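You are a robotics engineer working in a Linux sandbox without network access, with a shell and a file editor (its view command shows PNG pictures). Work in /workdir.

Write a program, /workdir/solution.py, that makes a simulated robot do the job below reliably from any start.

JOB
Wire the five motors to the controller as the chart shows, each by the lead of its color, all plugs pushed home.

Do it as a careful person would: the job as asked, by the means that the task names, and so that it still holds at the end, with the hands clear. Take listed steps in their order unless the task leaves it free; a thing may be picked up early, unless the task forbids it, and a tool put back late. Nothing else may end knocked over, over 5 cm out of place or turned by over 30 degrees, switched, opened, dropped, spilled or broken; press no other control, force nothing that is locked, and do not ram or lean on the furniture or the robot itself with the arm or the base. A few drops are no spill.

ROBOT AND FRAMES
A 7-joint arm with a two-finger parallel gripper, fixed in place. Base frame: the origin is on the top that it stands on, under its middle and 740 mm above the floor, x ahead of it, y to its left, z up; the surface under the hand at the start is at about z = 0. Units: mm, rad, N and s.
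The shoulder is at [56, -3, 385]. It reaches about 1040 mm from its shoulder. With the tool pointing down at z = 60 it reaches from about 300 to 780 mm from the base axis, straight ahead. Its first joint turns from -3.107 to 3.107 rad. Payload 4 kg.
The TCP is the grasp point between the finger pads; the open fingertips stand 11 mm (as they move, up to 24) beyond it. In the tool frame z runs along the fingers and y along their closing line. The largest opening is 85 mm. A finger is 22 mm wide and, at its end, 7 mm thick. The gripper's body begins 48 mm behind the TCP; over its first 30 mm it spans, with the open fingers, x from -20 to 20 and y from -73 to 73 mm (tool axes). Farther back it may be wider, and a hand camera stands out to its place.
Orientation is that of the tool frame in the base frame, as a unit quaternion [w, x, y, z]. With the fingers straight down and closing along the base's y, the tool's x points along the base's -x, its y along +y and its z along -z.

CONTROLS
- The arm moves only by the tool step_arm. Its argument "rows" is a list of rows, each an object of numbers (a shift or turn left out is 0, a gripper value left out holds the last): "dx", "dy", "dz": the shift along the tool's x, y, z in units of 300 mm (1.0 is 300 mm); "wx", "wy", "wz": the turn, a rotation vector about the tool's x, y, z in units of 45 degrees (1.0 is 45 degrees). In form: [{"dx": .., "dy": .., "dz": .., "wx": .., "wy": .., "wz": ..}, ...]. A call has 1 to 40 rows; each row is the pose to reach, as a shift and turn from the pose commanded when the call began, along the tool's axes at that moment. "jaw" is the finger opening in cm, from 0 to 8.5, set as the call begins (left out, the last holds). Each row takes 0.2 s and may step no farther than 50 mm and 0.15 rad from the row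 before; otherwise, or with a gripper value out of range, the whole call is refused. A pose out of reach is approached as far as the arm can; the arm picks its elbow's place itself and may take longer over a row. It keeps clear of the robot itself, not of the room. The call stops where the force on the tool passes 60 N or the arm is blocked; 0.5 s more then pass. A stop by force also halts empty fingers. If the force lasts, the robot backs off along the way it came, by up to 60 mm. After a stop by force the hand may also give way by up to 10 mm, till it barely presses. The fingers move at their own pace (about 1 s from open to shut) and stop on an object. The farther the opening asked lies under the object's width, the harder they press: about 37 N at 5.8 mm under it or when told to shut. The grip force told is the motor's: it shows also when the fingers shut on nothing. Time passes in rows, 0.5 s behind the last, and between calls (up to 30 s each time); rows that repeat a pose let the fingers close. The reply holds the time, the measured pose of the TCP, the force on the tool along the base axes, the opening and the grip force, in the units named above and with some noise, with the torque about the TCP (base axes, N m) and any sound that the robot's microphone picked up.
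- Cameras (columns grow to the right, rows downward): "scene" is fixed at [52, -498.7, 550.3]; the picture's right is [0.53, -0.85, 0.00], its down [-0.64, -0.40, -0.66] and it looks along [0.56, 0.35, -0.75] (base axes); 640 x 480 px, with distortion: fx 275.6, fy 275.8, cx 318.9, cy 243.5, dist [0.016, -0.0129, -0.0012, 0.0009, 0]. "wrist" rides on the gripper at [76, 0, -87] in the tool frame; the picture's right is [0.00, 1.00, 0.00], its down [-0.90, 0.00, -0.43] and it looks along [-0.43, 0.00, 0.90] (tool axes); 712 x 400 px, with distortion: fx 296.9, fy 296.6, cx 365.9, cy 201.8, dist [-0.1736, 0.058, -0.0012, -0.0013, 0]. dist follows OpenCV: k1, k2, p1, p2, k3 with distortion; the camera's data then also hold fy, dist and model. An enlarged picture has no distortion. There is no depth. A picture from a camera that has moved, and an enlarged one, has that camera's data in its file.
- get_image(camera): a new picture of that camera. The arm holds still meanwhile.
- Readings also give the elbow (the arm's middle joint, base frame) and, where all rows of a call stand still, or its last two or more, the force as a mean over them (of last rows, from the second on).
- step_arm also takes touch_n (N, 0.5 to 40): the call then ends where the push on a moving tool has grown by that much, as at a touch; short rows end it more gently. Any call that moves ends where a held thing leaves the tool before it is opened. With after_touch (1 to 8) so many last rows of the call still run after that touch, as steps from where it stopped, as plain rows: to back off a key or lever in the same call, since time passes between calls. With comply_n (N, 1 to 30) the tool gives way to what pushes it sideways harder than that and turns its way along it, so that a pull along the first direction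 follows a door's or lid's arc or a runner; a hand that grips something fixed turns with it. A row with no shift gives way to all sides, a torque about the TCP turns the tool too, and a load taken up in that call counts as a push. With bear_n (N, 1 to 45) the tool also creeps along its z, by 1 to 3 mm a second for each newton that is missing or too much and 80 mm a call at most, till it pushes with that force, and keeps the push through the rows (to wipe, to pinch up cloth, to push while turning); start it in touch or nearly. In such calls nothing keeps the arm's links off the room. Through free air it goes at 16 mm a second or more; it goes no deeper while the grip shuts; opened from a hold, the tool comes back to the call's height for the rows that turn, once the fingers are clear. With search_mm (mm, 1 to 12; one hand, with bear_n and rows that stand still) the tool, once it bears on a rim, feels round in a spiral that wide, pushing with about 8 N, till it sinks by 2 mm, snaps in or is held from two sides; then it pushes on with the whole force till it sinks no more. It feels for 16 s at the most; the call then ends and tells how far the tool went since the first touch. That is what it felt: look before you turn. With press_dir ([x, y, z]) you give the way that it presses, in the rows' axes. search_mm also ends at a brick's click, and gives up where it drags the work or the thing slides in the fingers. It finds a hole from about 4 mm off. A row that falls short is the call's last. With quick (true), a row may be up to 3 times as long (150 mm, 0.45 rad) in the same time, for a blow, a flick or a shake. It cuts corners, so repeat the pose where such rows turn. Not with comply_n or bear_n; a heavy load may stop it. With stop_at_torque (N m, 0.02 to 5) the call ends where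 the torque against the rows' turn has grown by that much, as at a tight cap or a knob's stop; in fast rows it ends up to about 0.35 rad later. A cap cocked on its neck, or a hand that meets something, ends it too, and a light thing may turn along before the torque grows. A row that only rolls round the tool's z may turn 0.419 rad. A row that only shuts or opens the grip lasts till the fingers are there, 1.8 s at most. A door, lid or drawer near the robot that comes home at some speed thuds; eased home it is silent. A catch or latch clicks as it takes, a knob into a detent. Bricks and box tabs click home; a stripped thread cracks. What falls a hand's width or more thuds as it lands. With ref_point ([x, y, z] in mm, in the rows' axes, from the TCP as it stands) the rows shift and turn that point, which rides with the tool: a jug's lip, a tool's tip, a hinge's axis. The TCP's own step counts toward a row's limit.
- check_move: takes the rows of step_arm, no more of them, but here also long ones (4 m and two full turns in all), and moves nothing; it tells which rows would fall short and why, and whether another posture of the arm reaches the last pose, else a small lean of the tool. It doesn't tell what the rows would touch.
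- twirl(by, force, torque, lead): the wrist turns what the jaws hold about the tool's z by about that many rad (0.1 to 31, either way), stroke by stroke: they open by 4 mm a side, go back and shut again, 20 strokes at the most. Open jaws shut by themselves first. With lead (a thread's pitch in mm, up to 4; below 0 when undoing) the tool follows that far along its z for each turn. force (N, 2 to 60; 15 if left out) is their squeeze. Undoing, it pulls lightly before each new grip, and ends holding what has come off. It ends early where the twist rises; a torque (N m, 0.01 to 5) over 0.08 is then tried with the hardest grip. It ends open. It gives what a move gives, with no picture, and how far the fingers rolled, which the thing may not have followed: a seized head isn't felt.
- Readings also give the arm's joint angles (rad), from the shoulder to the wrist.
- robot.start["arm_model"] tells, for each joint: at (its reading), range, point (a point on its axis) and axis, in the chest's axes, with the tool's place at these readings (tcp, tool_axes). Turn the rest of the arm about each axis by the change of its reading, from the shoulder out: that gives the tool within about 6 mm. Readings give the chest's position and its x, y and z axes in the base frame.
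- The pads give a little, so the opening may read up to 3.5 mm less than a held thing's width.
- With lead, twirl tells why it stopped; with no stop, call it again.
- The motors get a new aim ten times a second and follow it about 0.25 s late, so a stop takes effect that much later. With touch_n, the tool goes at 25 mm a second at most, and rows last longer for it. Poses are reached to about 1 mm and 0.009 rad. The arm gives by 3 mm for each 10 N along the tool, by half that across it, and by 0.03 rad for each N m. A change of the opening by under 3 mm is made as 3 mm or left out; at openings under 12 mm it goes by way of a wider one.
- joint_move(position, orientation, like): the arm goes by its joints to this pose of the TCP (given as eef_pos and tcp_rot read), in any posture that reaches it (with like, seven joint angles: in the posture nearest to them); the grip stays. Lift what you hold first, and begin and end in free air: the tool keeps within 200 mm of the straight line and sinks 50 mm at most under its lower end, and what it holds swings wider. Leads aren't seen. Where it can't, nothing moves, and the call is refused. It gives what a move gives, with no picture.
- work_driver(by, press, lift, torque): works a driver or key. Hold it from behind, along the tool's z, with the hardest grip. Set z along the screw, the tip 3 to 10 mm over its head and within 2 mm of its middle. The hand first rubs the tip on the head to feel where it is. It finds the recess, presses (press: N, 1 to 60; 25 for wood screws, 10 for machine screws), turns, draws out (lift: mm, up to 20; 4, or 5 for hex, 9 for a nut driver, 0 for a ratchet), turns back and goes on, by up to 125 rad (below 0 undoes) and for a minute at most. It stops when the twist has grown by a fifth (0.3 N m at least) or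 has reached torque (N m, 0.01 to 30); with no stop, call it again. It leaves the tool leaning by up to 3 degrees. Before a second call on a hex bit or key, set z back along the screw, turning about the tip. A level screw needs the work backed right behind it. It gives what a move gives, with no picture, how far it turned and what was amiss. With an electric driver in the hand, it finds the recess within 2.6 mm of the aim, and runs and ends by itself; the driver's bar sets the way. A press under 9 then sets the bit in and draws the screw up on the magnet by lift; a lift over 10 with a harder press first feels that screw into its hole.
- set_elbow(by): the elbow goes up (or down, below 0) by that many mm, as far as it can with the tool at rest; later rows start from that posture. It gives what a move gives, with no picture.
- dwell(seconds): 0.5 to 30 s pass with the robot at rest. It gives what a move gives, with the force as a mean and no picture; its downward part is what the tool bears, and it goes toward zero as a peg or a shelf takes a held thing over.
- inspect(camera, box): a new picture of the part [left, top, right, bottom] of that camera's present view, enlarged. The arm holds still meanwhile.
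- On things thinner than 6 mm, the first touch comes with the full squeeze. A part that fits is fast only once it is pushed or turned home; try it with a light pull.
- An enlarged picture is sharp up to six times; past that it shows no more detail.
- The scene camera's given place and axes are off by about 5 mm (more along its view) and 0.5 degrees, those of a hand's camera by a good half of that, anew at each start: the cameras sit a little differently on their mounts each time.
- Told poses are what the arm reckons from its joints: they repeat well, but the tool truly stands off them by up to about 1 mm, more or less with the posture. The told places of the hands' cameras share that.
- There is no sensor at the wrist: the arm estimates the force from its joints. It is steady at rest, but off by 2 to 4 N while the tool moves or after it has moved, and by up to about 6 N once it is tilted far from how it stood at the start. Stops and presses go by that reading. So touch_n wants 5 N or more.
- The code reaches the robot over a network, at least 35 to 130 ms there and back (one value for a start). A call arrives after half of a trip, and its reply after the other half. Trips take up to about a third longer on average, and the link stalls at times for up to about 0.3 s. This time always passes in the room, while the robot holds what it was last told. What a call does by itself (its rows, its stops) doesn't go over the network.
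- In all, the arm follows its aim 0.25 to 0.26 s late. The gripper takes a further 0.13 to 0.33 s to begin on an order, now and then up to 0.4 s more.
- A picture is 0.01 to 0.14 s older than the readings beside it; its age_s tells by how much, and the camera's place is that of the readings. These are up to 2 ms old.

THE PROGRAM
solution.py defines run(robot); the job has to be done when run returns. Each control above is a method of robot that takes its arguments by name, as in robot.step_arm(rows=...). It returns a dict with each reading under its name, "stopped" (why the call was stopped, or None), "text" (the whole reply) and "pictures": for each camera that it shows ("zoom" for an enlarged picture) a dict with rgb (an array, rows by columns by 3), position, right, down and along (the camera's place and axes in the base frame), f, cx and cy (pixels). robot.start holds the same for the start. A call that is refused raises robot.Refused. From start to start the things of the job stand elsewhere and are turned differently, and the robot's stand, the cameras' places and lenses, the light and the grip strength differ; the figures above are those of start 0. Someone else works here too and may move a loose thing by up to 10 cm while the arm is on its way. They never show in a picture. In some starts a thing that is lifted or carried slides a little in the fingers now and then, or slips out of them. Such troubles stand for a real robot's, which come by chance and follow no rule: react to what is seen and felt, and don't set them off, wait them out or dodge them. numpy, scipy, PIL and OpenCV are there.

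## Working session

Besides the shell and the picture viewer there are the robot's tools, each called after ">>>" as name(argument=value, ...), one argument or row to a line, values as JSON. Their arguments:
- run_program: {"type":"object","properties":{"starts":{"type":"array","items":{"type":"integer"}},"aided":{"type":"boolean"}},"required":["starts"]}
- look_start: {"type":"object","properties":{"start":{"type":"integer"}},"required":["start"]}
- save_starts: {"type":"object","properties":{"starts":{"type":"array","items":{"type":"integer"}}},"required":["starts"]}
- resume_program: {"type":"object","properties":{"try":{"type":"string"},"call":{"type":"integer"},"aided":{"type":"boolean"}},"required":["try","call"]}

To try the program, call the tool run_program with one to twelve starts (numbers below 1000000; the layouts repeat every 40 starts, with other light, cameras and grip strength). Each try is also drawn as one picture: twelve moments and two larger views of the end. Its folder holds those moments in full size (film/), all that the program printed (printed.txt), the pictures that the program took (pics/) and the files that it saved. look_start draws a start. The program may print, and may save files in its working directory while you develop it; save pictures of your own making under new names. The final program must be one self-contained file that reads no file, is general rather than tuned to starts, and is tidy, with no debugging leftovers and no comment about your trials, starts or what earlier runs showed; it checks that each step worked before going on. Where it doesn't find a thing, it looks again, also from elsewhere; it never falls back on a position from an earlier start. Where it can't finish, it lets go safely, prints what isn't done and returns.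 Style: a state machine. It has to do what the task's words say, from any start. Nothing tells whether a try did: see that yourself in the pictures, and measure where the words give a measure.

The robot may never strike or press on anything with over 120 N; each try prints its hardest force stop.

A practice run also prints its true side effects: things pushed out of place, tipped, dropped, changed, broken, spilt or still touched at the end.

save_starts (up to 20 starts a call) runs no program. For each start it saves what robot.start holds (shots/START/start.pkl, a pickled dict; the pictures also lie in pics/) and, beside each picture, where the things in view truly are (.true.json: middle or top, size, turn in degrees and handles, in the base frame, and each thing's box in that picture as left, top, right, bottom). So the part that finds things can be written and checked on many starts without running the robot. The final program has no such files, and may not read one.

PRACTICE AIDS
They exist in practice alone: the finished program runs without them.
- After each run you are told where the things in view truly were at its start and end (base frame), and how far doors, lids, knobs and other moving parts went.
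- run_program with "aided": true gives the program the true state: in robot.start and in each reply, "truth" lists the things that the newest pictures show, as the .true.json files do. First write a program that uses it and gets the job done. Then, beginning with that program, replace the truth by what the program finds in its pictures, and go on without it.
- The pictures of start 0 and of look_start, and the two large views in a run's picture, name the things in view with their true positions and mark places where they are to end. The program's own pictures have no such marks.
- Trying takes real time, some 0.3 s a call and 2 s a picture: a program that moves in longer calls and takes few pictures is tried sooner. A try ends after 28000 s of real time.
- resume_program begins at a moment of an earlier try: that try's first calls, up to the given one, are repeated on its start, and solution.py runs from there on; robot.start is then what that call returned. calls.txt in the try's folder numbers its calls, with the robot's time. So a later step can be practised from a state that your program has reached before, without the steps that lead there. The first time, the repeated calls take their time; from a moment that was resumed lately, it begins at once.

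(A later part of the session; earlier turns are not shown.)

```bash
cd /workdir && cat dev_job.py && cat src/e_arm.py
```

```text
# ---- dev only
import pickle, time as _time
LOG=[]; OUT=[]; FORCE=['green','orange']
def P(*a): OUT.append(' '.join(str(x) for x in a))
def V(a,n=0): return '['+' '.join(('%.'+str(n)+'f')%x for x in np.ravel(a))+']'
class Rec:
    def __init__(s,robot): s.r=robot; s.start=robot.start; s.Refused=robot.Refused; s.job=None; s.tag=''; s.n=0; s.pressing=None; s.low=999; s.J=[]; s.jm=0
    def __getattr__(s,n):
        f=getattr(s.r,n)
        def g(**kw):
            r=f(**kw); s.n+=1; arm=s.job.arm
            if 'elbow' in r:
                s.low=min(s.low,r['elbow'][2]); s.J.append(np.r_[s.n,r['joint angles'],r['elbow'],r['eef_pos']])
                for l in r['text'].split('\n'):
                    if l.startswith('out of reach'): P('    #%d SHORT'%s.n,l[49:150])
            if n in('joint_move','set_elbow'): P('    JOINT',V(arm.reading['joint angles'],2),'->',V(r['joint angles'],2)); s.jm+=1
            heard=[l for l in r['text'].split('\n') if l.startswith('heard')]
            if n in('inspect','get_image'):
                for k,p in r['pictures'].items():
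                    q=dict(p); q['rgb']=cv2.imencode('.png',p['rgb'])[1]
                    OUT[max(i for i,l in enumerate(OUT) if l[0]!=' ')]+=' p%d'%len(LOG)
                    LOG.append(dict(tag=s.tag,cam=kw['camera'],pic=q,truth=r.get('truth'),err=arm.camera_error.copy(),gains=arm.gains.copy(),tool=(arm.pose.p,arm.pose.R),frame=(arm.frame.p,arm.frame.R),jaw=arm.opening,seated=dict(s.job.seated),shoulder=arm.shoulder,
                        colour=s.job.plan.plug.colour if s.job.plan else None,spot=s.job.plan.plug.pose.p if s.job.plan else None,socket=s.job.socket,grip=(s.job.grip.p,s.job.grip.R) if s.job.grip else None))
                if heard: P('    ',*heard)
            elif s.pressing is not None:
                OUT[-1]+=' %.0fN/%.1f'%(-(np.array(r['ft_force'])@arm.frame.R)[1],(arm.frame.into(r['eef_pos'])-s.pressing.p)[1])+''.join(' '+h[7:] for h in heard)+(' STOP '+r['stopped'][:60] if r.get('stopped') else '')
            elif r.get('stopped') or heard:
                P('    #%d'%s.n,V(arm.frame.into(r['eef_pos']),1),'F',V(np.array(r['ft_force'])@arm.frame.R),r['grip_width'],(r['stopped'] or '').replace('the force on the tool changed by as much as was asked; the commanded pose now lies on the','T#').split('#')[0].replace('stopped in row ','r')[:60],*heard)
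            return r
        return g
def _grip(g): return V(g.p,1)+V(np.degrees(turn_vector(np.diag([-1,1,-1.])@g.R)),1)
def _wrap(name,show):
    f=globals()[name]
    def g(*a,**k):
        r=f(*a,**k); show(a,r); return r
    globals()[name]=g
def _plug(p): return '%s%s%d'%(p.colour[0],V(p.pose.p[:2]),np.degrees(p.heading))
def run(robot):
    rec=Rec(robot); job=Job(rec); rec.job=job; arm=job.arm; state=job.find_rig; line=[]; t0=_time.process_time()
    _wrap('held_plug',lambda a,r:P('    held',_grip(arm.pose.inverse()@r[0]),'%.2f'%r[1],arm.opening,'prior',_grip(arm.pose.inverse()@a[2])))
    _wrap('boot_held_plug',lambda a,r:P('    boot',None if r is None else V(np.degrees(turn_vector(a[2].R.T@r.R))[:2],1),arm.opening))
    _wrap('crossed_share',lambda a,r:r>0.01 and P('    crossed %.2f'%r))
    _wrap('resting_plug',lambda a,r:P('    close %.2f'%r[0],V(r[1].p,1)))
    _wrap('seated_plug',lambda a,r:P('    gap',job.socket,r if r is None else '%.1f'%r))
    _wrap('find_socket',lambda a,r:a[1] is BASE and P('    socket',None if r is None else V(a[0].pose.p+a[0].rays(r)[0]*(a[0].rays(r)[0]@(a[2]-a[0].pose.p))-a[2],1)))
    pr=arm.press
    def press(goal,*a):
        P('    press'); rec.pressing=goal; r=pr(goal,*a); rec.pressing=None; OUT[-1]+=' jaw %.1f'%arm.opening; return r
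    arm.press=press
    rp=job.planner.resting_place
    def resting_place(plan,grip,bench):
        r=rp(plan,grip,bench); P('    rest',None if r is None else V((r@grip).p)+' hd %d'%np.degrees(heading_of((r@grip).R[:,0]))); return r
    job.planner.resting_place=resting_place
    try:
        while state:
            name=state.__name__; rec.tag=name
            if name!='check_all': P('%s #%d t=%.0f'%(name,rec.n,arm.reading['time_s']))
            state=state(); nxt=state.__name__ if state else ''; p=job.plan
            if name=='find_rig': P('    shoulder',V(arm.shoulder),'err',V(arm.camera_error[:3],1))
            if name=='read_chart':
                n=sum(e['tag']==name for e in LOG)//4
                if n!=1 or job.wiring!={'red':(0,5),'green':(1,6),'blue':(2,7),'yellow':(3,8),'orange':(4,9)}: line.append('CHART%d%s'%(n,job.wiring))
            if name=='unplug' and p.plug.colour in FORCE: FORCE.remove(p.plug.colour)
            if name=='survey' and nxt=='choose': job.bench.plugs=[q for q in job.bench.plugs if q.colour not in FORCE or len(job.planner.free_sockets(q.colour))==2]
            if name=='survey' and nxt=='choose': P('   ',*[_plug(q) for q in job.bench.plugs])
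            if name=='choose' and p:
                q=p.plug; P('    plan',_plug(q),'z%.0f p%d r%d cov%d'%(q.pose.p[2],np.degrees(q.pitch),np.degrees(q.roll),q.covered),'sock',p.socket,p.part,'%.0f'%p.length,'cost %.1f'%p.cost+' end%d'%q.end*(len(job.planner.free_sockets(q.colour))==2)+' RESORT'*p.last_resort,
                  *(['lean/roll',V(np.degrees(np.arcsin([-p.tool.R[2,0],p.tool.R[2,1]]))),'tip %.0f snag %.1f reach %.0f'%(tip_height(p.tool,p.opening),snag_cost(q.around,p.tool,p.opening),np.linalg.norm(arm.wrist(p.tool)))] if p.tool else []),*(['lay',V(p.laying[0].p[:2]),'%d'%np.degrees(arm.split(p.laying[0])[0])] if p.laying else []))
            if name=='grasp': P('    jaw',job.held_opening); line.append(p.plug.colour[0]+(str(p.socket)+'b'*(p.part=='boot')+'^'*bool(p.laying) if p.socket is not None else dict(body='M',boot='B',cord='C',bow='H')[p.part])+'U'*(nxt=='unplug')+'!'*(nxt not in('lift','unplug')))
            if name=='unplug' and nxt!='carry': line[-1]+='!unp'
            if name in('lift','carry','line_up') and nxt=='lay_down' and p.socket is not None: line[-1]+='!'+name[:3]
            if name=='push' and nxt!='survey': line[-1]+={'line_up':'+','lay_down':'v'}.get(nxt,'~')
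            if name=='press_home': line.append('P%d'%job.socket)
            if name=='look_closely' and nxt=='survey': line.append('?')
            if name=='survey' and nxt=='check_all' and len(job.seated)<10: line.append('POP')
    finally:
        print(' '.join(line),'| seated',len(job.seated),'cpu %.0f'%(_time.process_time()-t0),'elbow %.0f'%rec.low,'J%d'%rec.jm,'short %d'%sum('SHORT' in l for l in OUT))
        open('trace.txt','w').write('\n'.join(OUT)); pickle.dump(dict(log=LOG,J=np.array(rec.J)),open('log.pkl','wb'))


# ---------------------------------------------------------------- the arm

UPPER_ARM, FOREARM, WRIST_TO_TCP = 421.0, 314.5, 309.5
SHORTEST_REACH, LONGEST_REACH = 252.0, 728.0
LARGEST_TWIST = 2.9
# with the upper arm any steeper than this, the elbow tends to swing out to one side
LEAST_SLANT = 0.1


class Arm:
    """Moves the tool and takes pictures; all poses are in self.frame."""

    def __init__(self, robot):
        self.robot = robot
        self.reading = robot.start
        self.frame = BASE
        joints = np.add(robot.start["chest position"], robot.start["arm_model"]["point"])
        self.shoulder_in_base = np.r_[joints[0, :2], joints[1, 2]]
        self.camera_error = np.zeros(6)
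        self.gains = np.ones(3)
        self.heard = set()
        self.wide = View(robot.start["pictures"]["wrist"])
        self.mount = self.pose.inverse() @ self.wide.told

    @property
    def pose(self):
        w, x, y, z = self.reading["tcp_rot"]
        return self.frame.inverse() @ Pose(self.reading["eef_pos"], Rotation.from_quat([x, y, z, w]).as_matrix())

    @property
    def shoulder(self):
        return self.frame.into(self.shoulder_in_base)

    @property
    def force(self):
        return np.array(self.reading["ft_force"]) @ self.frame.R

    @property
    def opening(self):
        return self.reading["grip_width"]

    def call(self, control, **arguments):
        reply = getattr(self.robot, control)(**arguments)
        for sounds in re.findall(r"heard:(.*)", reply["text"]):
            self.heard.update(re.findall(r"\w+", sounds))
        return reply

    def wrist(self, pose):
        """The wrist's place as seen from the shoulder."""
        return pose.p - WRIST_TO_TCP * pose.R[:, 2] - self.shoulder

    def bends(self, pose):
        """The upper arm's slant and the elbow's bend in this pose, with the elbow up."""
        wrist = self.wrist(pose)
        reach = np.linalg.norm(wrist)
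        cosines = [wrist[2] / reach, (UPPER_ARM ** 2 + reach ** 2 - FOREARM ** 2) / (2 * UPPER_ARM * reach),
                   (reach ** 2 - UPPER_ARM ** 2 - FOREARM ** 2) / (2 * UPPER_ARM * FOREARM)]
        slant, inner, elbow = np.arccos(np.clip(cosines, -1, 1))
        return slant - inner, elbow

    def can_reach(self, pose, margin=0.0):
        return (SHORTEST_REACH + margin <= np.linalg.norm(self.wrist(pose)) <= LONGEST_REACH - margin
                and self.bends(pose)[0] > LEAST_SLANT)

    def split(self, pose):
        """The tool's heading, and the tilt that is left when that is taken out."""
        axis = np.cross(-UP, pose.R[:, 2])
        tilt = unit(axis) * np.arctan2(np.linalg.norm(axis), -pose.R[2, 2])
        return heading_of(-(turn(-tilt) @ pose.R)[:, 0]), tilt

    def bearing(self, pose):
        return heading_of(self.wrist(pose))

    def twist(self, pose):
        """About the last joint's angle in this pose, with the elbow up."""
        return wrap(self.split(pose)[0] - self.bearing(pose) - np.pi)

    def turns_directly(self, start, goal):
        """Whether the last joint lets the tool turn the short way between two poses, which spares a cord a twist."""
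        swing = wrap(self.split(goal)[0] - self.split(start)[0]) - wrap(self.bearing(goal) - self.bearing(start))
        return abs(self.twist(start) + swing) < np.pi

    def path(self, poses, pace):
        """Small steps through the poses, turning the way that the last joint allows."""
        here = self.pose
        twist = self.reading["joint angles"][6]
        twist += wrap(self.twist(here) - twist)
        steps = []
        for goal in poses:
            (heading, tilt), (goal_heading, goal_tilt) = self.split(here), self.split(goal)
            swing = wrap(goal_heading - heading)
            change = swing - wrap(self.bearing(goal) - self.bearing(here))
            if abs(twist + change) > np.pi and abs(twist + change) > abs(twist) + 0.05:
                extra = -2 * np.pi * np.sign(twist + change)
                swing, change = swing + extra, change + extra
            twist += change
            angle = abs(swing) + np.linalg.norm(goal_tilt - tilt)
            count = int(np.ceil(max(np.linalg.norm(goal.p - here.p) / pace, angle / min(0.14, pace / 180), 1e-3)))
            for part in np.arange(1, count + 1) / count:
                steps.append(Pose(here.p + part * (goal.p - here.p),
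                                  turn(tilt + part * (goal_tilt - tilt)) @ hand_axes(heading + part * swing)))
            here = goal
        return steps

    def run_rows(self, steps, base, **options):
        rows = []
        for step in steps:
            local = base.inverse() @ step
            values = np.r_[local.p / 300, turn_vector(local.R) / (np.pi / 4)]
            rows.append(dict(zip(("dx", "dy", "dz", "wx", "wy", "wz"), map(float, values))))
        self.reading = self.call("step_arm", rows=rows, **options)
        return self.reading["stopped"] is None

    def move(self, *poses, pace=40.0, rest=0, **options):
        """Go through the poses at pace mm a row; False if the arm was stopped."""
        steps = self.path(poses, pace)
        steps += steps[-1:] * rest
        base = self.pose
        while steps:
            count = 1
            while count < min(len(steps), 40) and np.linalg.norm(turn_vector(base.R.T @ steps[count].R)) < 2.9:
                count += 1
            if not self.run_rows(steps[:count], base, **options):
                return False
            base, steps = steps[count - 1], steps[count:]
        return True

    def is_at(self, pose):
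        return np.linalg.norm(self.pose.p - pose.p) < 4 and np.linalg.norm(turn_vector(self.pose.R.T @ pose.R)) < 0.05

    def press(self, goal, way, pivot, schedule):
        """Push toward a pose with each (force, turn about the pivot) until a snap is heard, then ease off.

        The arm gives and bends under the load, so it is aimed ahead by what it gave before. True if it snapped."""
        aim, unloaded = self.pose, self.force
        push, give, bend = 0.0, 0.0, np.zeros(3)
        self.heard.discard("snap")

        def aim_at(target):
            change = aim.inverse() @ target
            count = int(max(np.linalg.norm(change.p) / 3, np.linalg.norm(turn_vector(change.R)) / 0.018, 1))
            parts = np.arange(1, count + 1) / count
            return self.run_rows([aim @ Pose(part * change.p, turn(part * turn_vector(change.R))) for part in parts], aim)

        for force, rock in schedule:
            wanted, growth = goal.turned(rock, pivot), min(force / max(push, 5), 2.5)
            lead = (self.pose.p - wanted.p) @ way + min(give * growth, give + 16) + 1.5 if give else 3.0
            target = Pose(wanted.p + min(lead, 55) * way, turn(bend * growth) @ wanted.R)
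            aim = target if aim_at(target) else self.pose
            push, give, bend = (unloaded - self.force) @ way, (aim.p - self.pose.p) @ way, turn_vector(aim.R @ self.pose.R.T)
            if "snap" in self.heard or self.reading["stopped"] or (self.pose.p - goal.p) @ way > 4:
                break
        aim_at(Pose(aim.p - give * way, goal.R))
        return "snap" in self.heard

    def plain_posture(self):
        """About the joints' angles for the present pose, with the elbow up and the wrist straight."""
        slant, elbow = self.bends(self.pose)
        bearing = wrap(self.bearing(self.pose) + heading_of(self.frame.R[:, 0]))
        return np.array([bearing, slant, 0, elbow, 0, np.pi - slant - elbow, self.twist(self.pose)])

    def contortion(self):
        """By how many rad the shoulder, the elbow's swing or the forearm's roll has left the plain posture."""
        return np.abs(self.plain_posture() - self.reading["joint angles"])[[0, 2, 4]].max()

    def straighten(self):
        try:
            self.reading = self.call("joint_move", position=self.reading["eef_pos"],
                                     orientation=self.reading["tcp_rot"], like=self.plain_posture().tolist())
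        except self.robot.Refused:
            self.reading = self.call("set_elbow", by=300)

    def grip(self, opening):
        self.reading = self.call("step_arm", rows=[{}], jaw=opening / 10)

    def camera_view(self, pose):
        """The hand camera's view as it would be with the tool in this pose."""
        self.wide.told = pose @ self.mount
        self.wide.correct(self.camera_error)
        return self.wide

    def look(self, target=None, zoom=1.0):
        """A picture from the hand, enlarged around a point if one is given."""
        if target is None:
            picture = self.call("get_image", camera="wrist")["pictures"]["wrist"]
        else:
            wide = self.camera_view(self.pose)
            half = wide.size / 2 / zoom
            middle = np.clip(wide.project(target), half, wide.size - half)
            box = [int(v) for v in np.r_[middle - half, middle + half]]
            picture = self.call("inspect", camera="wrist", box=box)["pictures"]["zoom"]
        return colour_maps(View(picture, self.camera_error, self.frame), self.gains)
```

```bash
cd /workdir && cat src/g_plan.py src/f_bench.py
```

```text
# ---------------------------------------------------------------- what the hand must keep clear of

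FINGER_END = 24.0
WIDEST_OPENING = 85.0
PAD_CORNERS = grid([-11, 11], [0], [FINGER_END - 13, FINGER_END])
# how far the fingers are open to take a plug by its body or its boot, the cord next to it, or the cord's bow
OPENINGS = {"body": 26.0, "boot": 14.0, "cord": 12.0, "bow": 20.0}
# boxes as (x0, x1, y0, y1, top): the rig and the chart behind it in the rig frame, the robot's stand in its own
RIG_BOXES = np.array([(-98, 98, 0, 80, CONTROLLER_TOP), (-265, 330, 0, 42, 23), (-450, 550, 85, 500, 275)]
                     + [box for x in MOTORS_X for box in ((x - 12, x + 12, -11, 0, 46), (x - 21, x + 21, 0, 42, 60),
                                                          (x - 11, x + 11, 10, 32, 86), (x - 21, x + 21, 38, 52, 126))])
STAND_BOXES = np.array([(-120, 120, -135, 260, 105), (0, 120, -60, 60, 450)])
PLUG_BOXES = np.array([(-13, NOSE_TIP, -9.5, 9.5, 7), (-20, -13, -4, 4, 4)])


@functools.lru_cache
def hand_points(opening):
    """Points all over the hand and its camera in the tool frame, with some room to spare above the pads."""
    half = opening / 2
    blocks = [(-11, 11, half, half + 7, 0, FINGER_END), (-15, 15, half, half + 17, -18, 0),
              (-16, 16, half, half + 34, -40, -18), (-23, 23, 0, max(68, half + 34), -92, -44),
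              (-42, 42, 0, 46, -230, -72), (52, 102, 0, 24, -112, -62), (-66, -40, 0, 26, -160, -100),
              (40, 104, 0, 50, -220, -160)]
    points = []
    for block in np.reshape(blocks, (-1, 3, 2)):
        pitch = 7 if block[2, 0] > -50 else 15
        solid = grid(*[np.linspace(low, high, int((high - low) / pitch) + 2) for low, high in block])
        points.append(solid[((solid == block[:, 0]) | (solid == block[:, 1])).any(1)])
    points = np.concatenate(points)
    return np.r_[points, points * [1, -1, 1]]


def in_boxes(points, boxes):
    x, y, z = points[points[:, 2] < boxes[:, 4].max()].T[..., None]
    inside = (x > boxes[:, 0]) & (x < boxes[:, 1]) & (y > boxes[:, 2]) & (y < boxes[:, 3]) & (z < boxes[:, 4])
    return bool(inside.any())


def tip_height(tool, opening):
    """How far the lowest corner of the fingertips is above the bench."""
    return tool.p[2] + tool.R[2, 2] * FINGER_END - np.abs(tool.R[2, :2]) @ [11, opening / 2 + 7]


def grasp_pose(handle, axes, opening, front, depth):
    """The tool with these axes in a handle's frame, its pads reaching front mm along it and depth mm below it.

    Where the bench is in the way they reach less deep."""
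    corners = PAD_CORNERS @ axes.T
    down = axes[:, 2] * [0, 1, 1] / -axes[2, 2]
    tool = handle @ Pose(down * (depth + corners[:, 2].min()) + [front - corners[:, 0].max(), 0, 0], axes)
    way = handle.R @ down
    return tool.shifted(way * max(0, -tip_height(tool, opening)) / way[2])


def bite(handle, tool):
    """How far the closed pads reach below a handle's middle."""
    return -handle.into(tool.out(PAD_CORNERS))[:, 2].min()


def snag_cost(points, tool, opening):
    """What speaks against a grasp for the cords that the fingers would land on or, worse, catch."""
    x, y, z = tool.into(points).T
    weights = ramp(FINGER_END - z, -1.5, 2.5) * np.where(np.abs(y) < opening / 2 + 2, 1.0, 0.5)
    return weights[(np.abs(x) < 12) & (np.abs(y) < opening / 2 + 8)].sum() / 4


# ---------------------------------------------------------------- what to do next

BENCH_MIDDLE = np.array([30.0, -135.0, 0.0])
HOVER = 60.0
STANDOFF = 50.0
HANGING_HEIGHT = 385.0
WIRED_DEPTH = 140.0
BOOT_FRONT = -15.0
# The pads square a plug's body, so only a hand that holds the round boot can roll to reach farther.
BODY_LEANS = (0.0, 0.15, 0.3, 0.45)
BOOT_ROLLS = (0.0, -0.08, 0.08, -0.16, 0.16, -0.23, 0.23, -0.3, 0.3)
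MOVING_GRIPS = grid([0, np.pi], [0, -0.25, 0.25, -0.5, 0.5, -0.75], [0, -0.25, 0.25])
# Ways to lay a hanging lead down toward its right socket, in rad and in mm from that socket: the hand's
# heading, its way and its place at first, and the place and heading at which the other plug comes to rest.
LAYINGS = [(0.35, 0.35, (-200, -149), (-190, -145), 2.93), (-0.17, -0.17, (-170, -120), (-198, -97), 2.7),
           (-0.7, -0.7, (-130, -120), (-150, -75), 2.3), (0.35, -0.7, (-130, -110), (-165, -122), 2.57),
           (0.75, -0.17, (-160, -105), (-175, -148), 2.83)]
# the costs of laying a plug down elsewhere, and of hauling at a lead's bow or unplugging it to begin anew
MOVING_COST, LAST_RESORT_COST = 5.0, 8.5
# about what laying the rest of the lead adds to the cost of its first plug
FIRST_PLUG_COST = 3.0
CLOSE_LOOK_SWINGS = np.array([[0, -0.3, 0], [0.38, 0, 0], [0, 0.3, 0]])


@dataclass(eq=False)
class Plan:
    """Take a part of a lead with the tool in a pose; then put the plug into a socket, or else lay it down better.

    handle is the pose of what is taken, length its distance from the plug, and laying the way through the air."""
    cost: float
    plug: Plug = None
    part: str = "body"
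    tool: Pose = None
    handle: Pose = None
    socket: int = None
    length: float = 0.0
    laying: tuple = ()
    last_resort: bool = False

    @property
    def opening(self):
        return OPENINGS[self.part]


def cheapest(plans, possible=lambda plan: True):
    return next(filter(possible, sorted(filter(None, plans), key=lambda plan: plan.cost)), None)


class Planner:
    """Chooses poses that the arm can reach without touching anything."""

    def __init__(self, arm, wiring, seated):
        self.arm, self.wiring, self.seated = arm, wiring, seated
        self.failures = []
        self.misses = Counter()
        self.fumbles = Counter()
        self.layings_used = Counter()

    # ---- where the hand can be

    def touches(self, tool, opening, plugs=()):
        points = tool.out(hand_points(opening))
        plugged = [box for x, y, _ in SOCKETS[list(self.seated)]
                   for box in ((x - 9, x + 9, y - 24, y, 41), (x - 5, x + 5, y - 50, y, 38))]
        return (points[:, 2].min() < -1 or in_boxes(points, np.vstack([RIG_BOXES, *plugged]))
                or in_boxes(self.arm.frame.out(points), STAND_BOXES)
                or any(in_boxes(plug.plan_view.into(points), PLUG_BOXES) for plug in plugs))

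    def allows(self, tool, margin=4.0, opening=OPENINGS["body"], plugs=()):
        return (self.arm.can_reach(tool, margin) and abs(self.arm.twist(tool)) < LARGEST_TWIST
                and not self.touches(tool, opening, plugs))

    def allows_grasp(self, tool, opening, plugs=()):
        near = [plug for plug in plugs if np.linalg.norm(plug.pose.p - tool.p) < 150]
        return (self.allows(tool, 4, opening, near)
                and all(self.allows(tool.shifted(-back * tool.R[:, 2]), 0, opening) for back in (20, 40, HOVER)))

    def allows_plugging(self, grip, socket, opening, margin):
        """A margin below zero forgives that much of reach and room."""
        tool = (seat_pose(SOCKETS[socket]) @ grip.inverse()).shifted(min(margin, 0) * AHEAD)
        return self.allows(tool, margin, opening) and self.allows(tool.shifted(-STANDOFF * AHEAD), 0, opening)

    def tilted(self, pose, about, swings=np.zeros((1, 3))):
        """A pose swung about a point in some ways, all of them tilted as far as reach and room demand, or []."""
        pivot = unit(np.cross(about - self.arm.shoulder, UP))
        tilts = sorted(grid(np.linspace(-0.8, 0.8, 21), [0, 0.2, 0.4, 0.6]), key=lambda tilt: np.hypot(*tilt))
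        for size, (angle, lean) in itertools.product((1, 0.6), tilts):
            poses = [pose.turned(pivot * angle + [lean, 0, 0] + size * swing, about) for swing in swings]
            if all(self.allows(each, 12) for each in poses):
                return poses
        return []

    def viewpoints(self, target, height, behind, swings=np.zeros((1, 3))):
        """Poses with the camera above and behind a target."""
        axes = hand_axes(np.pi / 2)
        return self.tilted(Pose(target + height * UP - behind * AHEAD - axes @ self.arm.mount.p, axes), target, swings)

    def aloft(self, place, height, heading):
        point = np.r_[place[:2], height]
        return self.tilted(Pose(point, hand_axes(heading)), point)

    def route(self, goal):
        """Poses that lead to a goal over everything that is in the way."""
        here, opening = self.arm.pose, max(OPENINGS["boot"], round(self.arm.opening))
        for height in (85, 110, 140, 190, 260, 340):
            route = [pose.shifted(UP * max(0, height - pose.p[2])) for pose in (here, goal)] + [goal]
            steps = [step for step in self.arm.path(route, 25) if step.p[2] > height - 1]
            if not any(self.touches(step.shifted(-10 * UP), opening) for step in steps):
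                break
        return route

    # ---- ways to take a lead

    def free_sockets(self, colour):
        return [socket for socket in self.wiring[colour] if socket not in self.seated]

    def setback(self, part, place):
        """What earlier failures with the same part at this place add to a plan's cost."""
        return 3.0 * sum(part == other and np.linalg.norm(place - there) < 12 for other, there in self.failures)

    def plugging_plan(self, plug, socket, others=()):
        """The best way to take a plug so that it can go into a socket, or None."""
        plans = []
        for roll, lean, skew, front, depth in itertools.product(
                plug.body_rolls, BODY_LEANS, (0, -0.2, 0.2), (7.5, 5.0), (7, 2)):
            frame = plug.frame(roll).turned(UP * skew, plug.pose.p)
            tool = grasp_pose(frame, hand_axes(0, lean), OPENINGS["body"], front, depth)
            cost = (1.5 * lean + 3 * abs(skew) + (7.5 - front) / 8 + ramp(bite(frame, tool), 4, 1) * (1 + 4 * lean)
                    + 2 * abs(plug.pitch) + abs(roll) + 4 * abs(plug.roll - roll) + plug.covered / 25)
            if bite(frame, tool) > 0.5:
                plans.append(Plan(cost, plug, "body", tool, frame, socket))
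        for roll in BOOT_ROLLS if plug.covered < 10 and abs(plug.pitch) < 0.45 else ():
            tool = grasp_pose(plug.pose, hand_axes(0, 0, roll), OPENINGS["boot"], BOOT_FRONT, 9)
            cost = 1.5 + 2 * abs(roll) + 4 * abs(plug.pitch) + 2 * abs(plug.roll) + plug.covered / 8
            if bite(rolled(plug.pose, roll), tool) > 1.2 and tool.R[2, 2] < -0.75:
                plans.append(Plan(cost, plug, "boot", tool, plug.pose, socket))
        for plan in plans:
            plan.cost += (snag_cost(plug.around, plan.tool, plan.opening) + self.setback(plan.part, plug.pose.p)
                          + self.misses[socket, plan.part])

        def possible(plan):
            grip = (plan.tool.inverse() @ plan.handle).shifted([3 * (plan.part == "boot"), 0, 0])
            return (self.allows_plugging(grip, socket, plan.opening, 8)
                    and self.allows_grasp(plan.tool, plan.opening, others))

        return cheapest(plans, possible)

    def moving_plan(self, plug, others):
        """The best way to take a plug or its cord just to lay it down elsewhere, or None."""
        # each hold: its cost, the part, its length from the plug, a frame to grasp in, the pads' front, the handle
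        roll_to_undo = np.clip(plug.roll, -1, 1)
        holds = [(4 * abs(plug.roll - roll), "body", 0.0, plug.frame(roll), 9.0, plug.frame(roll))
                 for roll in plug.body_rolls]
        holds += [(0.5 + 3 * abs(roll - roll_to_undo / 2), "boot", 0.0, plug.frame(roll), BOOT_FRONT + 1,
                   plug.frame(roll_to_undo)) for roll in {0, roll_to_undo / 2}]
        holds += [(1.5 + length / 50, "cord", length, place, 11.0, place) for length, place in plug.cord if length > 36]
        plans = []
        for base, part, length, frame, front, handle in holds:
            for (flip, lean, roll), depth in itertools.product(MOVING_GRIPS, (9, 3.5)):
                tool = grasp_pose(frame, hand_axes(flip, lean, roll), OPENINGS[part], front, depth)
                cost = (base + abs(lean) + 4 * abs(roll) + max(0, 2 - bite(frame, tool)) + self.setback(part, handle.p)
                        + (depth < 5) * (0.8 + 3 * abs(lean)) + snag_cost(plug.around, tool, OPENINGS[part]))
                plans.append(Plan(MOVING_COST + cost, plug, part, tool, handle, None, length))
        return cheapest(plans, lambda plan: self.allows_grasp(plan.tool, plan.opening, others))

    def hauling_plan(self, colour, bench):
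        """The best way to take a loose lead by its bow, far from the middle of the bench, or None."""
        others = np.vstack([points for other, points in bench.points.items() if other != colour])
        plans = []
        for place in bench.stretches(colour):
            near = others[np.linalg.norm(others - place.p, axis=1) < 30]
            base = (self.setback("bow", place.p) + len(near) / 15
                    + max(0, 4 - np.linalg.norm(place.p - BENCH_MIDDLE) / 100))
            for flip, lean, roll in MOVING_GRIPS:
                tool = grasp_pose(place, hand_axes(flip, lean, roll), OPENINGS["bow"], 11.0, 9)
                plans.append(Plan(base + abs(lean) + 12 * abs(roll), Plug(colour, place, seen_close=True), "bow", tool, place))
        return cheapest(plans, lambda plan: self.allows_grasp(plan.tool, plan.opening, bench.plugs))

    def last_resort(self, colour, bench):
        """For a lead whose loose plugs can't be used: haul it to a better place or, if it is begun, unplug it."""
        if len(self.free_sockets(colour)) == 2:
            plan = self.hauling_plan(colour, bench)
        else:
            socket = next(socket for socket in self.wiring[colour] if socket in self.seated)
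            del self.seated[socket]
            plan = self.plugging_plan(Plug(colour, seat_pose(SOCKETS[socket]), seen_close=True), socket)
            if plan:
                self.add_laying(plan, None, bench)
            self.seated[socket] = colour
        return plan and replace(plan, cost=LAST_RESORT_COST, last_resort=True)

    # ---- keeping the leads out of each other's way

    def covering(self, colour, plug):
        """How likely the lead's cord, once it is wired, hangs over this plug."""
        left, right = sorted(SOCKETS[list(self.wiring[colour]), 0])
        x, y = plug.pose.p[:2]
        legs = np.hypot(min(abs(x - left), abs(x - right)), max(0, -WIRED_DEPTH - y))
        bottom = np.hypot(max(left - x, x - right, 0), y + WIRED_DEPTH)
        return max(np.exp(-(min(legs, bottom) / 28) ** 2), 0.15 * (left < x < right))

    def order_costs(self, bench):
        """For each lead, what speaks against wiring it next; a lead that is begun comes first."""
        untouched = [colour for colour in self.wiring if len(self.free_sockets(colour)) == 2]
        harm = {}
        for first, later in itertools.permutations(untouched, 2):
            covers = [self.covering(first, plug) for plug in bench.plugs if plug.colour == later]
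            harm[first, later] = 4 * sum(covers) + 14 * min(covers, default=0)
        costs = {colour: np.inf if colour in untouched else 0.0 for colour in self.wiring}
< truncated lines 278-291 >
...* [1, 1, 0], plan.plug.colour
        second = next(socket for socket in self.wiring[colour] if socket != plan.socket)
        side = np.sign(mouth[0] - SOCKETS[second, 0])
        seated = seat_pose(SOCKETS[plan.socket]) @ plan.handle.inverse() @ plan.tool
        end, options = plan.plug.end, []
        plan.cost += 5 * (end == -side)
        if (twin and end == side and side * (mouth[0] - twin.pose.p[0]) > 35 and self.arm.turns_directly(plan.tool, seated)
                and np.linalg.norm(twin.pose.p - mouth) < 230 and np.linalg.norm(plan.plug.pose.p - mouth) < 180):
            options.append((self.effort(twin, second), ()))

        def mirrored(angle):
            return angle if side > 0 else np.pi - angle

        for heading, way, start, rest, rest_heading in LAYINGS:
            start, rest = (mouth * [1, 0, 0] + [side * x, y, 0] for x, y in (start, rest))
            poses = [self.aloft(start + along * level(mirrored(way)), height, mirrored(heading))
                     for along, height in ((0, HANGING_HEIGHT), (0, 330), (120, 230))]
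            if all(poses) and all(self.arm.turns_directly(pose, seated) for pose, in poses):
                resting = Plug(colour, flat_pose(*rest[:2], mirrored(rest_heading), BODY_HALF[2]))
                on_plugs = sum(np.linalg.norm(plug.pose.p - rest) < 45 for plug in bench.plugs if plug.colour != colour)
                cost = (1 + 2 * (plan.part == "boot") + 10 * bench.clutter(rest, 40, colour) + on_plugs
                        + 2 * self.layings_used[plan.socket, tuple(poses[0][0].p)])
                options.append((cost + self.effort(resting, second), tuple(pose for pose, in poses)))
        cost, plan.laying = min(options, key=lambda option: option[0], default=(8.0, ()))
        plan.cost += cost

    def plans_for(self, plug, bench, ceiling):
        """What can be done with a plug for less than a ceiling. A plan without a tool pose asks for a closer look."""
        others = [other for other in bench.plugs if other is not plug]
        twin = next((other for other in others if other.colour == plug.colour), None)
        free = self.free_sockets(plug.colour)
        plans = list(filter(None, (self.plugging_plan(plug, socket, others) for socket in free)))
        handy = [plan for plan in plans if plan.cost < MOVING_COST and (
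            len(free) == 1 or plug.end * (SOCKETS[plan.socket, 0] - SOCKETS[free, 0].mean()) >= 0)]
        for plan in plans:
            if len(free) == 2 and plan.cost < ceiling:
                self.add_laying(plan, twin, bench)
        extra = FIRST_PLUG_COST * (len(free) == 2) + self.fumbles[plug.colour]
        if not handy and MOVING_COST + extra < ceiling:
            move = self.moving_plan(plug, others) if plug.seen_close else Plan(MOVING_COST + 1, plug)
            plans += [replace(move, cost=move.cost + extra)] if move else []
        return [replace(plan, cost=plan.cost + self.setback("look", plug.pose.p)) for plan in plans]

    def choose(self, bench):
        """The cheapest next step, or None."""
        order, best = self.order_costs(bench), Plan(np.inf)
        for colour in sorted(filter(self.free_sockets, order), key=order.get):
            plans = []
            ceiling = best.cost - order[colour]
            for plug in bench.plugs:
                if plug.colour == colour and ceiling > 0:
                    plans += self.plans_for(plug, bench, ceiling)
                    ceiling = min([ceiling] + [plan.cost for plan in plans])
            extra = FIRST_PLUG_COST * (len(self.free_sockets(colour)) == 2)
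            resort = LAST_RESORT_COST + 2 * extra < ceiling and self.last_resort(colour, bench)
            plans += [replace(resort, cost=resort.cost + 2 * extra)] if resort else []
            best = cheapest([best] + [replace(plan, cost=plan.cost + order[colour]) for plan in plans])
        return best if best.plug else None

    def cord_strain(self, plan, plug):
        """What speaks against a pose for a plug whose cord comes from a socket; inf if it would be taut or looped.

        A plug that didn't lie flat wants its cord drawn out, so that loops and twists can leave it."""
        for socket in set(self.wiring[plan.plug.colour]) & set(self.seated):
            anchor = seat_pose(SOCKETS[socket])
            x, y, _ = plug.p - anchor.out([-21, 0, 0])
            natural = -np.pi / 2 + 1.8 * np.arctan2(x, -y)
            bends = np.linalg.norm(anchor.out([-56, 0, 0]) - plug.out([-56 - max(plan.length - 45, 0), 0, 0]))
            slack = CORD_LENGTH - 85 - plan.length - bends
            twisted = plan.plug.seen_close and abs(plan.plug.roll) > 0.4
            toward = np.sign(SOCKETS[self.free_sockets(plan.plug.colour)[0], 0] - anchor.p[0])
            if slack < 0 or bends < 70 or toward * x < 30:
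                return np.inf
            return abs(wrap(heading_of(plug.R[:, 0]) - natural)) + twisted * slack / 25
        return abs(wrap(heading_of(plug.R[:, 0]) - np.pi / 2)) / 2

    def resting_place(self, plan, grip, bench):
        """The tool's pose for laying down what it holds (grip, in the tool frame), clear and within easy reach."""
        colour, held = plan.plug.colour, self.arm.pose @ grip
        free = self.free_sockets(colour)
        others = [other for other in bench.plugs if other is not plan.plug]
        places = []
        for x, y, swing in grid(range(-280, 340, 15), range(-175, -69, 15), np.linspace(-1.65, 1.65, 7)):
            plug = flat_pose(x, y, np.pi / 2 + swing, BODY_HALF[2])
            if plug.out([-30 - plan.length, 0, 0])[1] > -215:
                reach = np.linalg.norm((plug.p - self.arm.shoulder)[:2])
                moved = np.linalg.norm((plug.p - plan.plug.pose.p)[:2])
                places.append((max(0, abs(reach - 490) - 150) / 25 + np.linalg.norm(plug.p - held.p) / 200
                               + np.linalg.norm(SOCKETS[free] - plug.p, axis=1).min() / 200
                               + self.cord_strain(plan, plug) + 3 * (moved < 30 and plan.socket is None)
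                               + sum(self.setback(part, plug.p) for part in ("body", "boot")), plug))
        best = (np.inf, None)
        for cost, plug in sorted(places, key=lambda place: place[0]):
            if cost >= best[0]:
                break
            cost += 25 * bench.clutter(plug.out([-10, 0, 0]), 42, colour)
            cost += 3 * sum(np.linalg.norm(other.pose.p - plug.p) < 45 for other in others)
            tool = (plug @ Pose([-plan.length, 0, -4 * (plan.part in ("cord", "bow"))], np.eye(3))) @ grip.inverse()
            tool = tool.shifted(UP * max(0, -tip_height(tool, plan.opening)))
            cost += 6 * (not self.arm.turns_directly(self.arm.pose, tool))
            if cost < best[0] and self.allows_grasp(tool, plan.opening, others):
                cost += min(self.effort(Plug(colour, plug), socket) for socket in free)
                best = min(best, (cost, tool), key=lambda item: item[0])
        return best[1]


# ---------------------------------------------------------------- what lies on the bench

AHEAD = np.array([0.0, 1.0, 0.0])
SEATED_DEPTH = 11.0
CORD_LENGTH = 340.0


def seat_pose(mouth):
    """The pose of a plug that is home in the socket with its mouth at this point."""
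    return Pose(mouth - SEATED_DEPTH * AHEAD, turn(UP * np.pi / 2))


def trace_cord(points, pose):
    """Follow a cord from its plug through points of its colour: (length from the plug, pose with x toward it)."""
    point, way = pose.out([-21, 0, 0]), unit(-pose.R[:, 0])
    length, places = 21.0, []
    while length < CORD_LENGTH - 20:
        offsets = points - point
        distance, along = np.linalg.norm(offsets, axis=1), offsets @ way
        rings = [(distance > near) & (distance < near + 5) & (along > straight * distance)
                 for near, straight in ((4, 0.75), (9, 0.82), (14, 0.85), (19, 0.88))]
        ring = next((ring for ring in rings if ring.sum() > 2), None)
        if ring is None:
            break
        step = np.average(offsets[ring], axis=0, weights=(along[ring] / distance[ring]) ** 8)
        point, way, length = point + step, unit(way + 2 * unit(step)), length + np.linalg.norm(step)
        places.append((length, flat_pose(*point[:2], heading_of(-way), max(point[2], 2.0))))
    return places


def end_of_lead(points, pose):
    """1 if a plug is the right end of its lead's bow, as seen from behind it, -1 if the left, 0 if that isn't plain."""
    places = trace_cord(points, flat_pose(*pose.p[:2], heading_of(pose.R[:, 0]), 2.0))
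    turning = wrap(np.diff([heading_of(place.R[:, 0]) for _, place in places])).sum()
    return -np.sign(turning) if abs(turning) > 1.5 and places[-1][0] > 180 else 0


class Plug:
    """A loose plug, places along its cord, and the points of all else of the leads around it."""

    def __init__(self, colour, pose, points=None, seen_close=False, end=0):
        self.colour, self.pose, self.seen_close, self.end = colour, pose, seen_close, end
        self.heading = heading_of(pose.R[:, 0])
        self.pitch = np.arcsin(pose.R[2, 0])
        self.roll = np.arctan2(pose.R[2, 1], pose.R[2, 2])
        self.plan_view = flat_pose(*pose.p[:2], self.heading, pose.p[2])
        self.cord, self.around = [], np.zeros((0, 3))
        if points:
            own = points[colour]
            x, y, _ = self.plan_view.into(own).T
            self.cord = [(length, place) for length, place in trace_cord(own[x < -21], pose) if length < 115]
            own = own[(x < -27) | (x > 20) | (np.abs(y) > np.where(x > -17, 12.5, 7))]
            for _, place in self.cord:
                own = own[np.linalg.norm((own - place.p) * [1, 1, 0.4], axis=1) > 6.5]
            self.around = np.vstack([own] + [points[other] for other in points if other != colour])

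    def frame(self, roll):
        """The plug's frame, but with this roll about its length."""
        return rolled(self.pose, roll - self.roll)

    @property
    def body_rolls(self):
        """The rolls of a hand that can take the body by its flanks, which the pads then square."""
        rolls = {np.sign(self.roll) * max(abs(self.roll) - short, 0) for short in (0.05, 0.18, 0.3)}
        return [roll for roll in sorted(rolls) if abs(roll) < 0.8 and abs(self.pitch) < 0.6]

    @property
    def lies_flat(self):
        return self.pose.p[2] < 8.5 and abs(self.pitch) < 0.075 and abs(self.roll) < 0.075

    @property
    def covered(self):
        """How many points of other cords lie over the plug or the first stretch of its cord."""
        x, y, z = self.frame(0).into(self.around).T
        return int(((x > -45) & (x < NOSE_TIP) & (np.abs(y) < 8) & (z > 2)).sum())


class Bench:
    """The bench in front of the rig, as a row of pictures from above shows it."""

    def __init__(self, views, wanted, seated):
        self.views = views
        cells = grid(np.arange(-480, 540, 1.5), np.arange(-330, 80, 1.5), [2.0])
        pixels = [view.project(cells) for view in views]
        nearest = np.argmin([np.linalg.norm(cells - view.pose.p, axis=1) + 1e4 * ~view.inside(places)
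                             for view, places in zip(views, pixels)], axis=0)
        masks = [lead_masks(view) for view in views]
        self.points = {colour: cells[np.choose(nearest, [sample(mask[colour], places) > 0.5
                                                         for mask, places in zip(masks, pixels)])]
                       for colour in LEAD_COLOURS}
        self.plugs = [plug for colour, count in wanted.items() for plug in self.find(colour, seated)[:count]]
        for plug, twin in itertools.permutations(self.plugs, 2):
            if plug.colour == twin.colour and not plug.end:
                plug.end = -twin.end or np.sign(plug.pose.into(twin.pose.p)[1] - twin.pose.into(plug.pose.p)[1])

    def find(self, colour, seated):
        taken = np.reshape([seat_pose(SOCKETS[socket]).p for socket in seated if seated[socket] == colour], (-1, 3))
        found = []
        for view in self.views:
            shadows = view.at_height(view.project(taken), BODY_HALF[2]) if len(taken) else []
            for spot in plug_spots(view, colour):
                behind_rig = spot[1] > (-5 if -275 < spot[0] < 340 else 80)
                if not behind_rig and all(np.linalg.norm(spot - shadow) > 20 for shadow in shadows):
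                    score, pose = lying_plug(view, colour, spot)
                    if score > 0.4:
                        found.append((score + 0.5 * unit(view.pose.p - spot)[2], pose, view))
        plugs = []
        for _, pose, view in sorted(found, key=lambda item: -item[0]):
            if all(np.linalg.norm(pose.p - other.pose.p) > 16 for other in plugs):
                end = end_of_lead(self.points[colour], pose)
                plugs.append(Plug(colour, pose, self.points_near(view, colour, pose), end=end))
        return plugs

    @staticmethod
    def points_near(view, colour, pose):
        """Cord points as far as one picture tells: on the bench, but for those that cross the plug."""
        frame = flat_pose(*pose.p[:2], 0, 2.0)
        shadow, _ = plug_shadows(view.pose.p, pose, frame, 45)
        cells = frame.out(grid(range(-45, 46), range(-45, 46), [0])[:, [1, 0, 2]]).reshape(91, 91, 3)
        crossing = cv2.erode(shadow, np.ones((3, 3))) > 0
        cells[crossing] = view.at_height(view.project(cells[crossing]), 14.0)
        outside = cv2.dilate(shadow, np.ones((5, 5))) == 0
        sparse = np.indices((91, 91)).sum(0) % 2 == 0
        return {name: cells[(plane_map(view, view.maps[name], frame, 45) > 0.6) & sparse
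                            & (outside | crossing & (name != colour))] for name in LEAD_COLOURS}

    def stretches(self, colour):
        """Places where the lead's cord runs straight, as poses with x along it."""
        points, places = self.points[colour], []
        for point in points[points[:, 1] < -20]:
            if all(np.linalg.norm(point - place.p) > 14 for place in places):
                near = points[np.linalg.norm(points - point, axis=1) < 12]
                _, spread, ways = np.linalg.svd(near - near.mean(0))
                if len(near) > 14 and spread[1] < 0.25 * spread[0]:
                    places.append(flat_pose(*near.mean(0)[:2], heading_of(ways[0]) % np.pi, 2.0))
        return places

    def clutter(self, place, reach, colour):
        """The share of the bench within reach mm of a place that leads of other colours cover."""
        offsets = grid(np.arange(-reach, reach + 1, 2), np.arange(-reach, reach + 1, 2), [0])
        weights = np.maximum(1 - np.linalg.norm(offsets, axis=1) / reach, 0)
        view = min(self.views, key=lambda view: np.linalg.norm(view.pose.p - place))
        pixels = view.project(place * [1, 1, 0] + offsets + 10 * UP)
        return np.average(sample(view.maps["lead"], pixels) - sample(view.maps[colour], pixels) > 0.5, weights=weights)
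```

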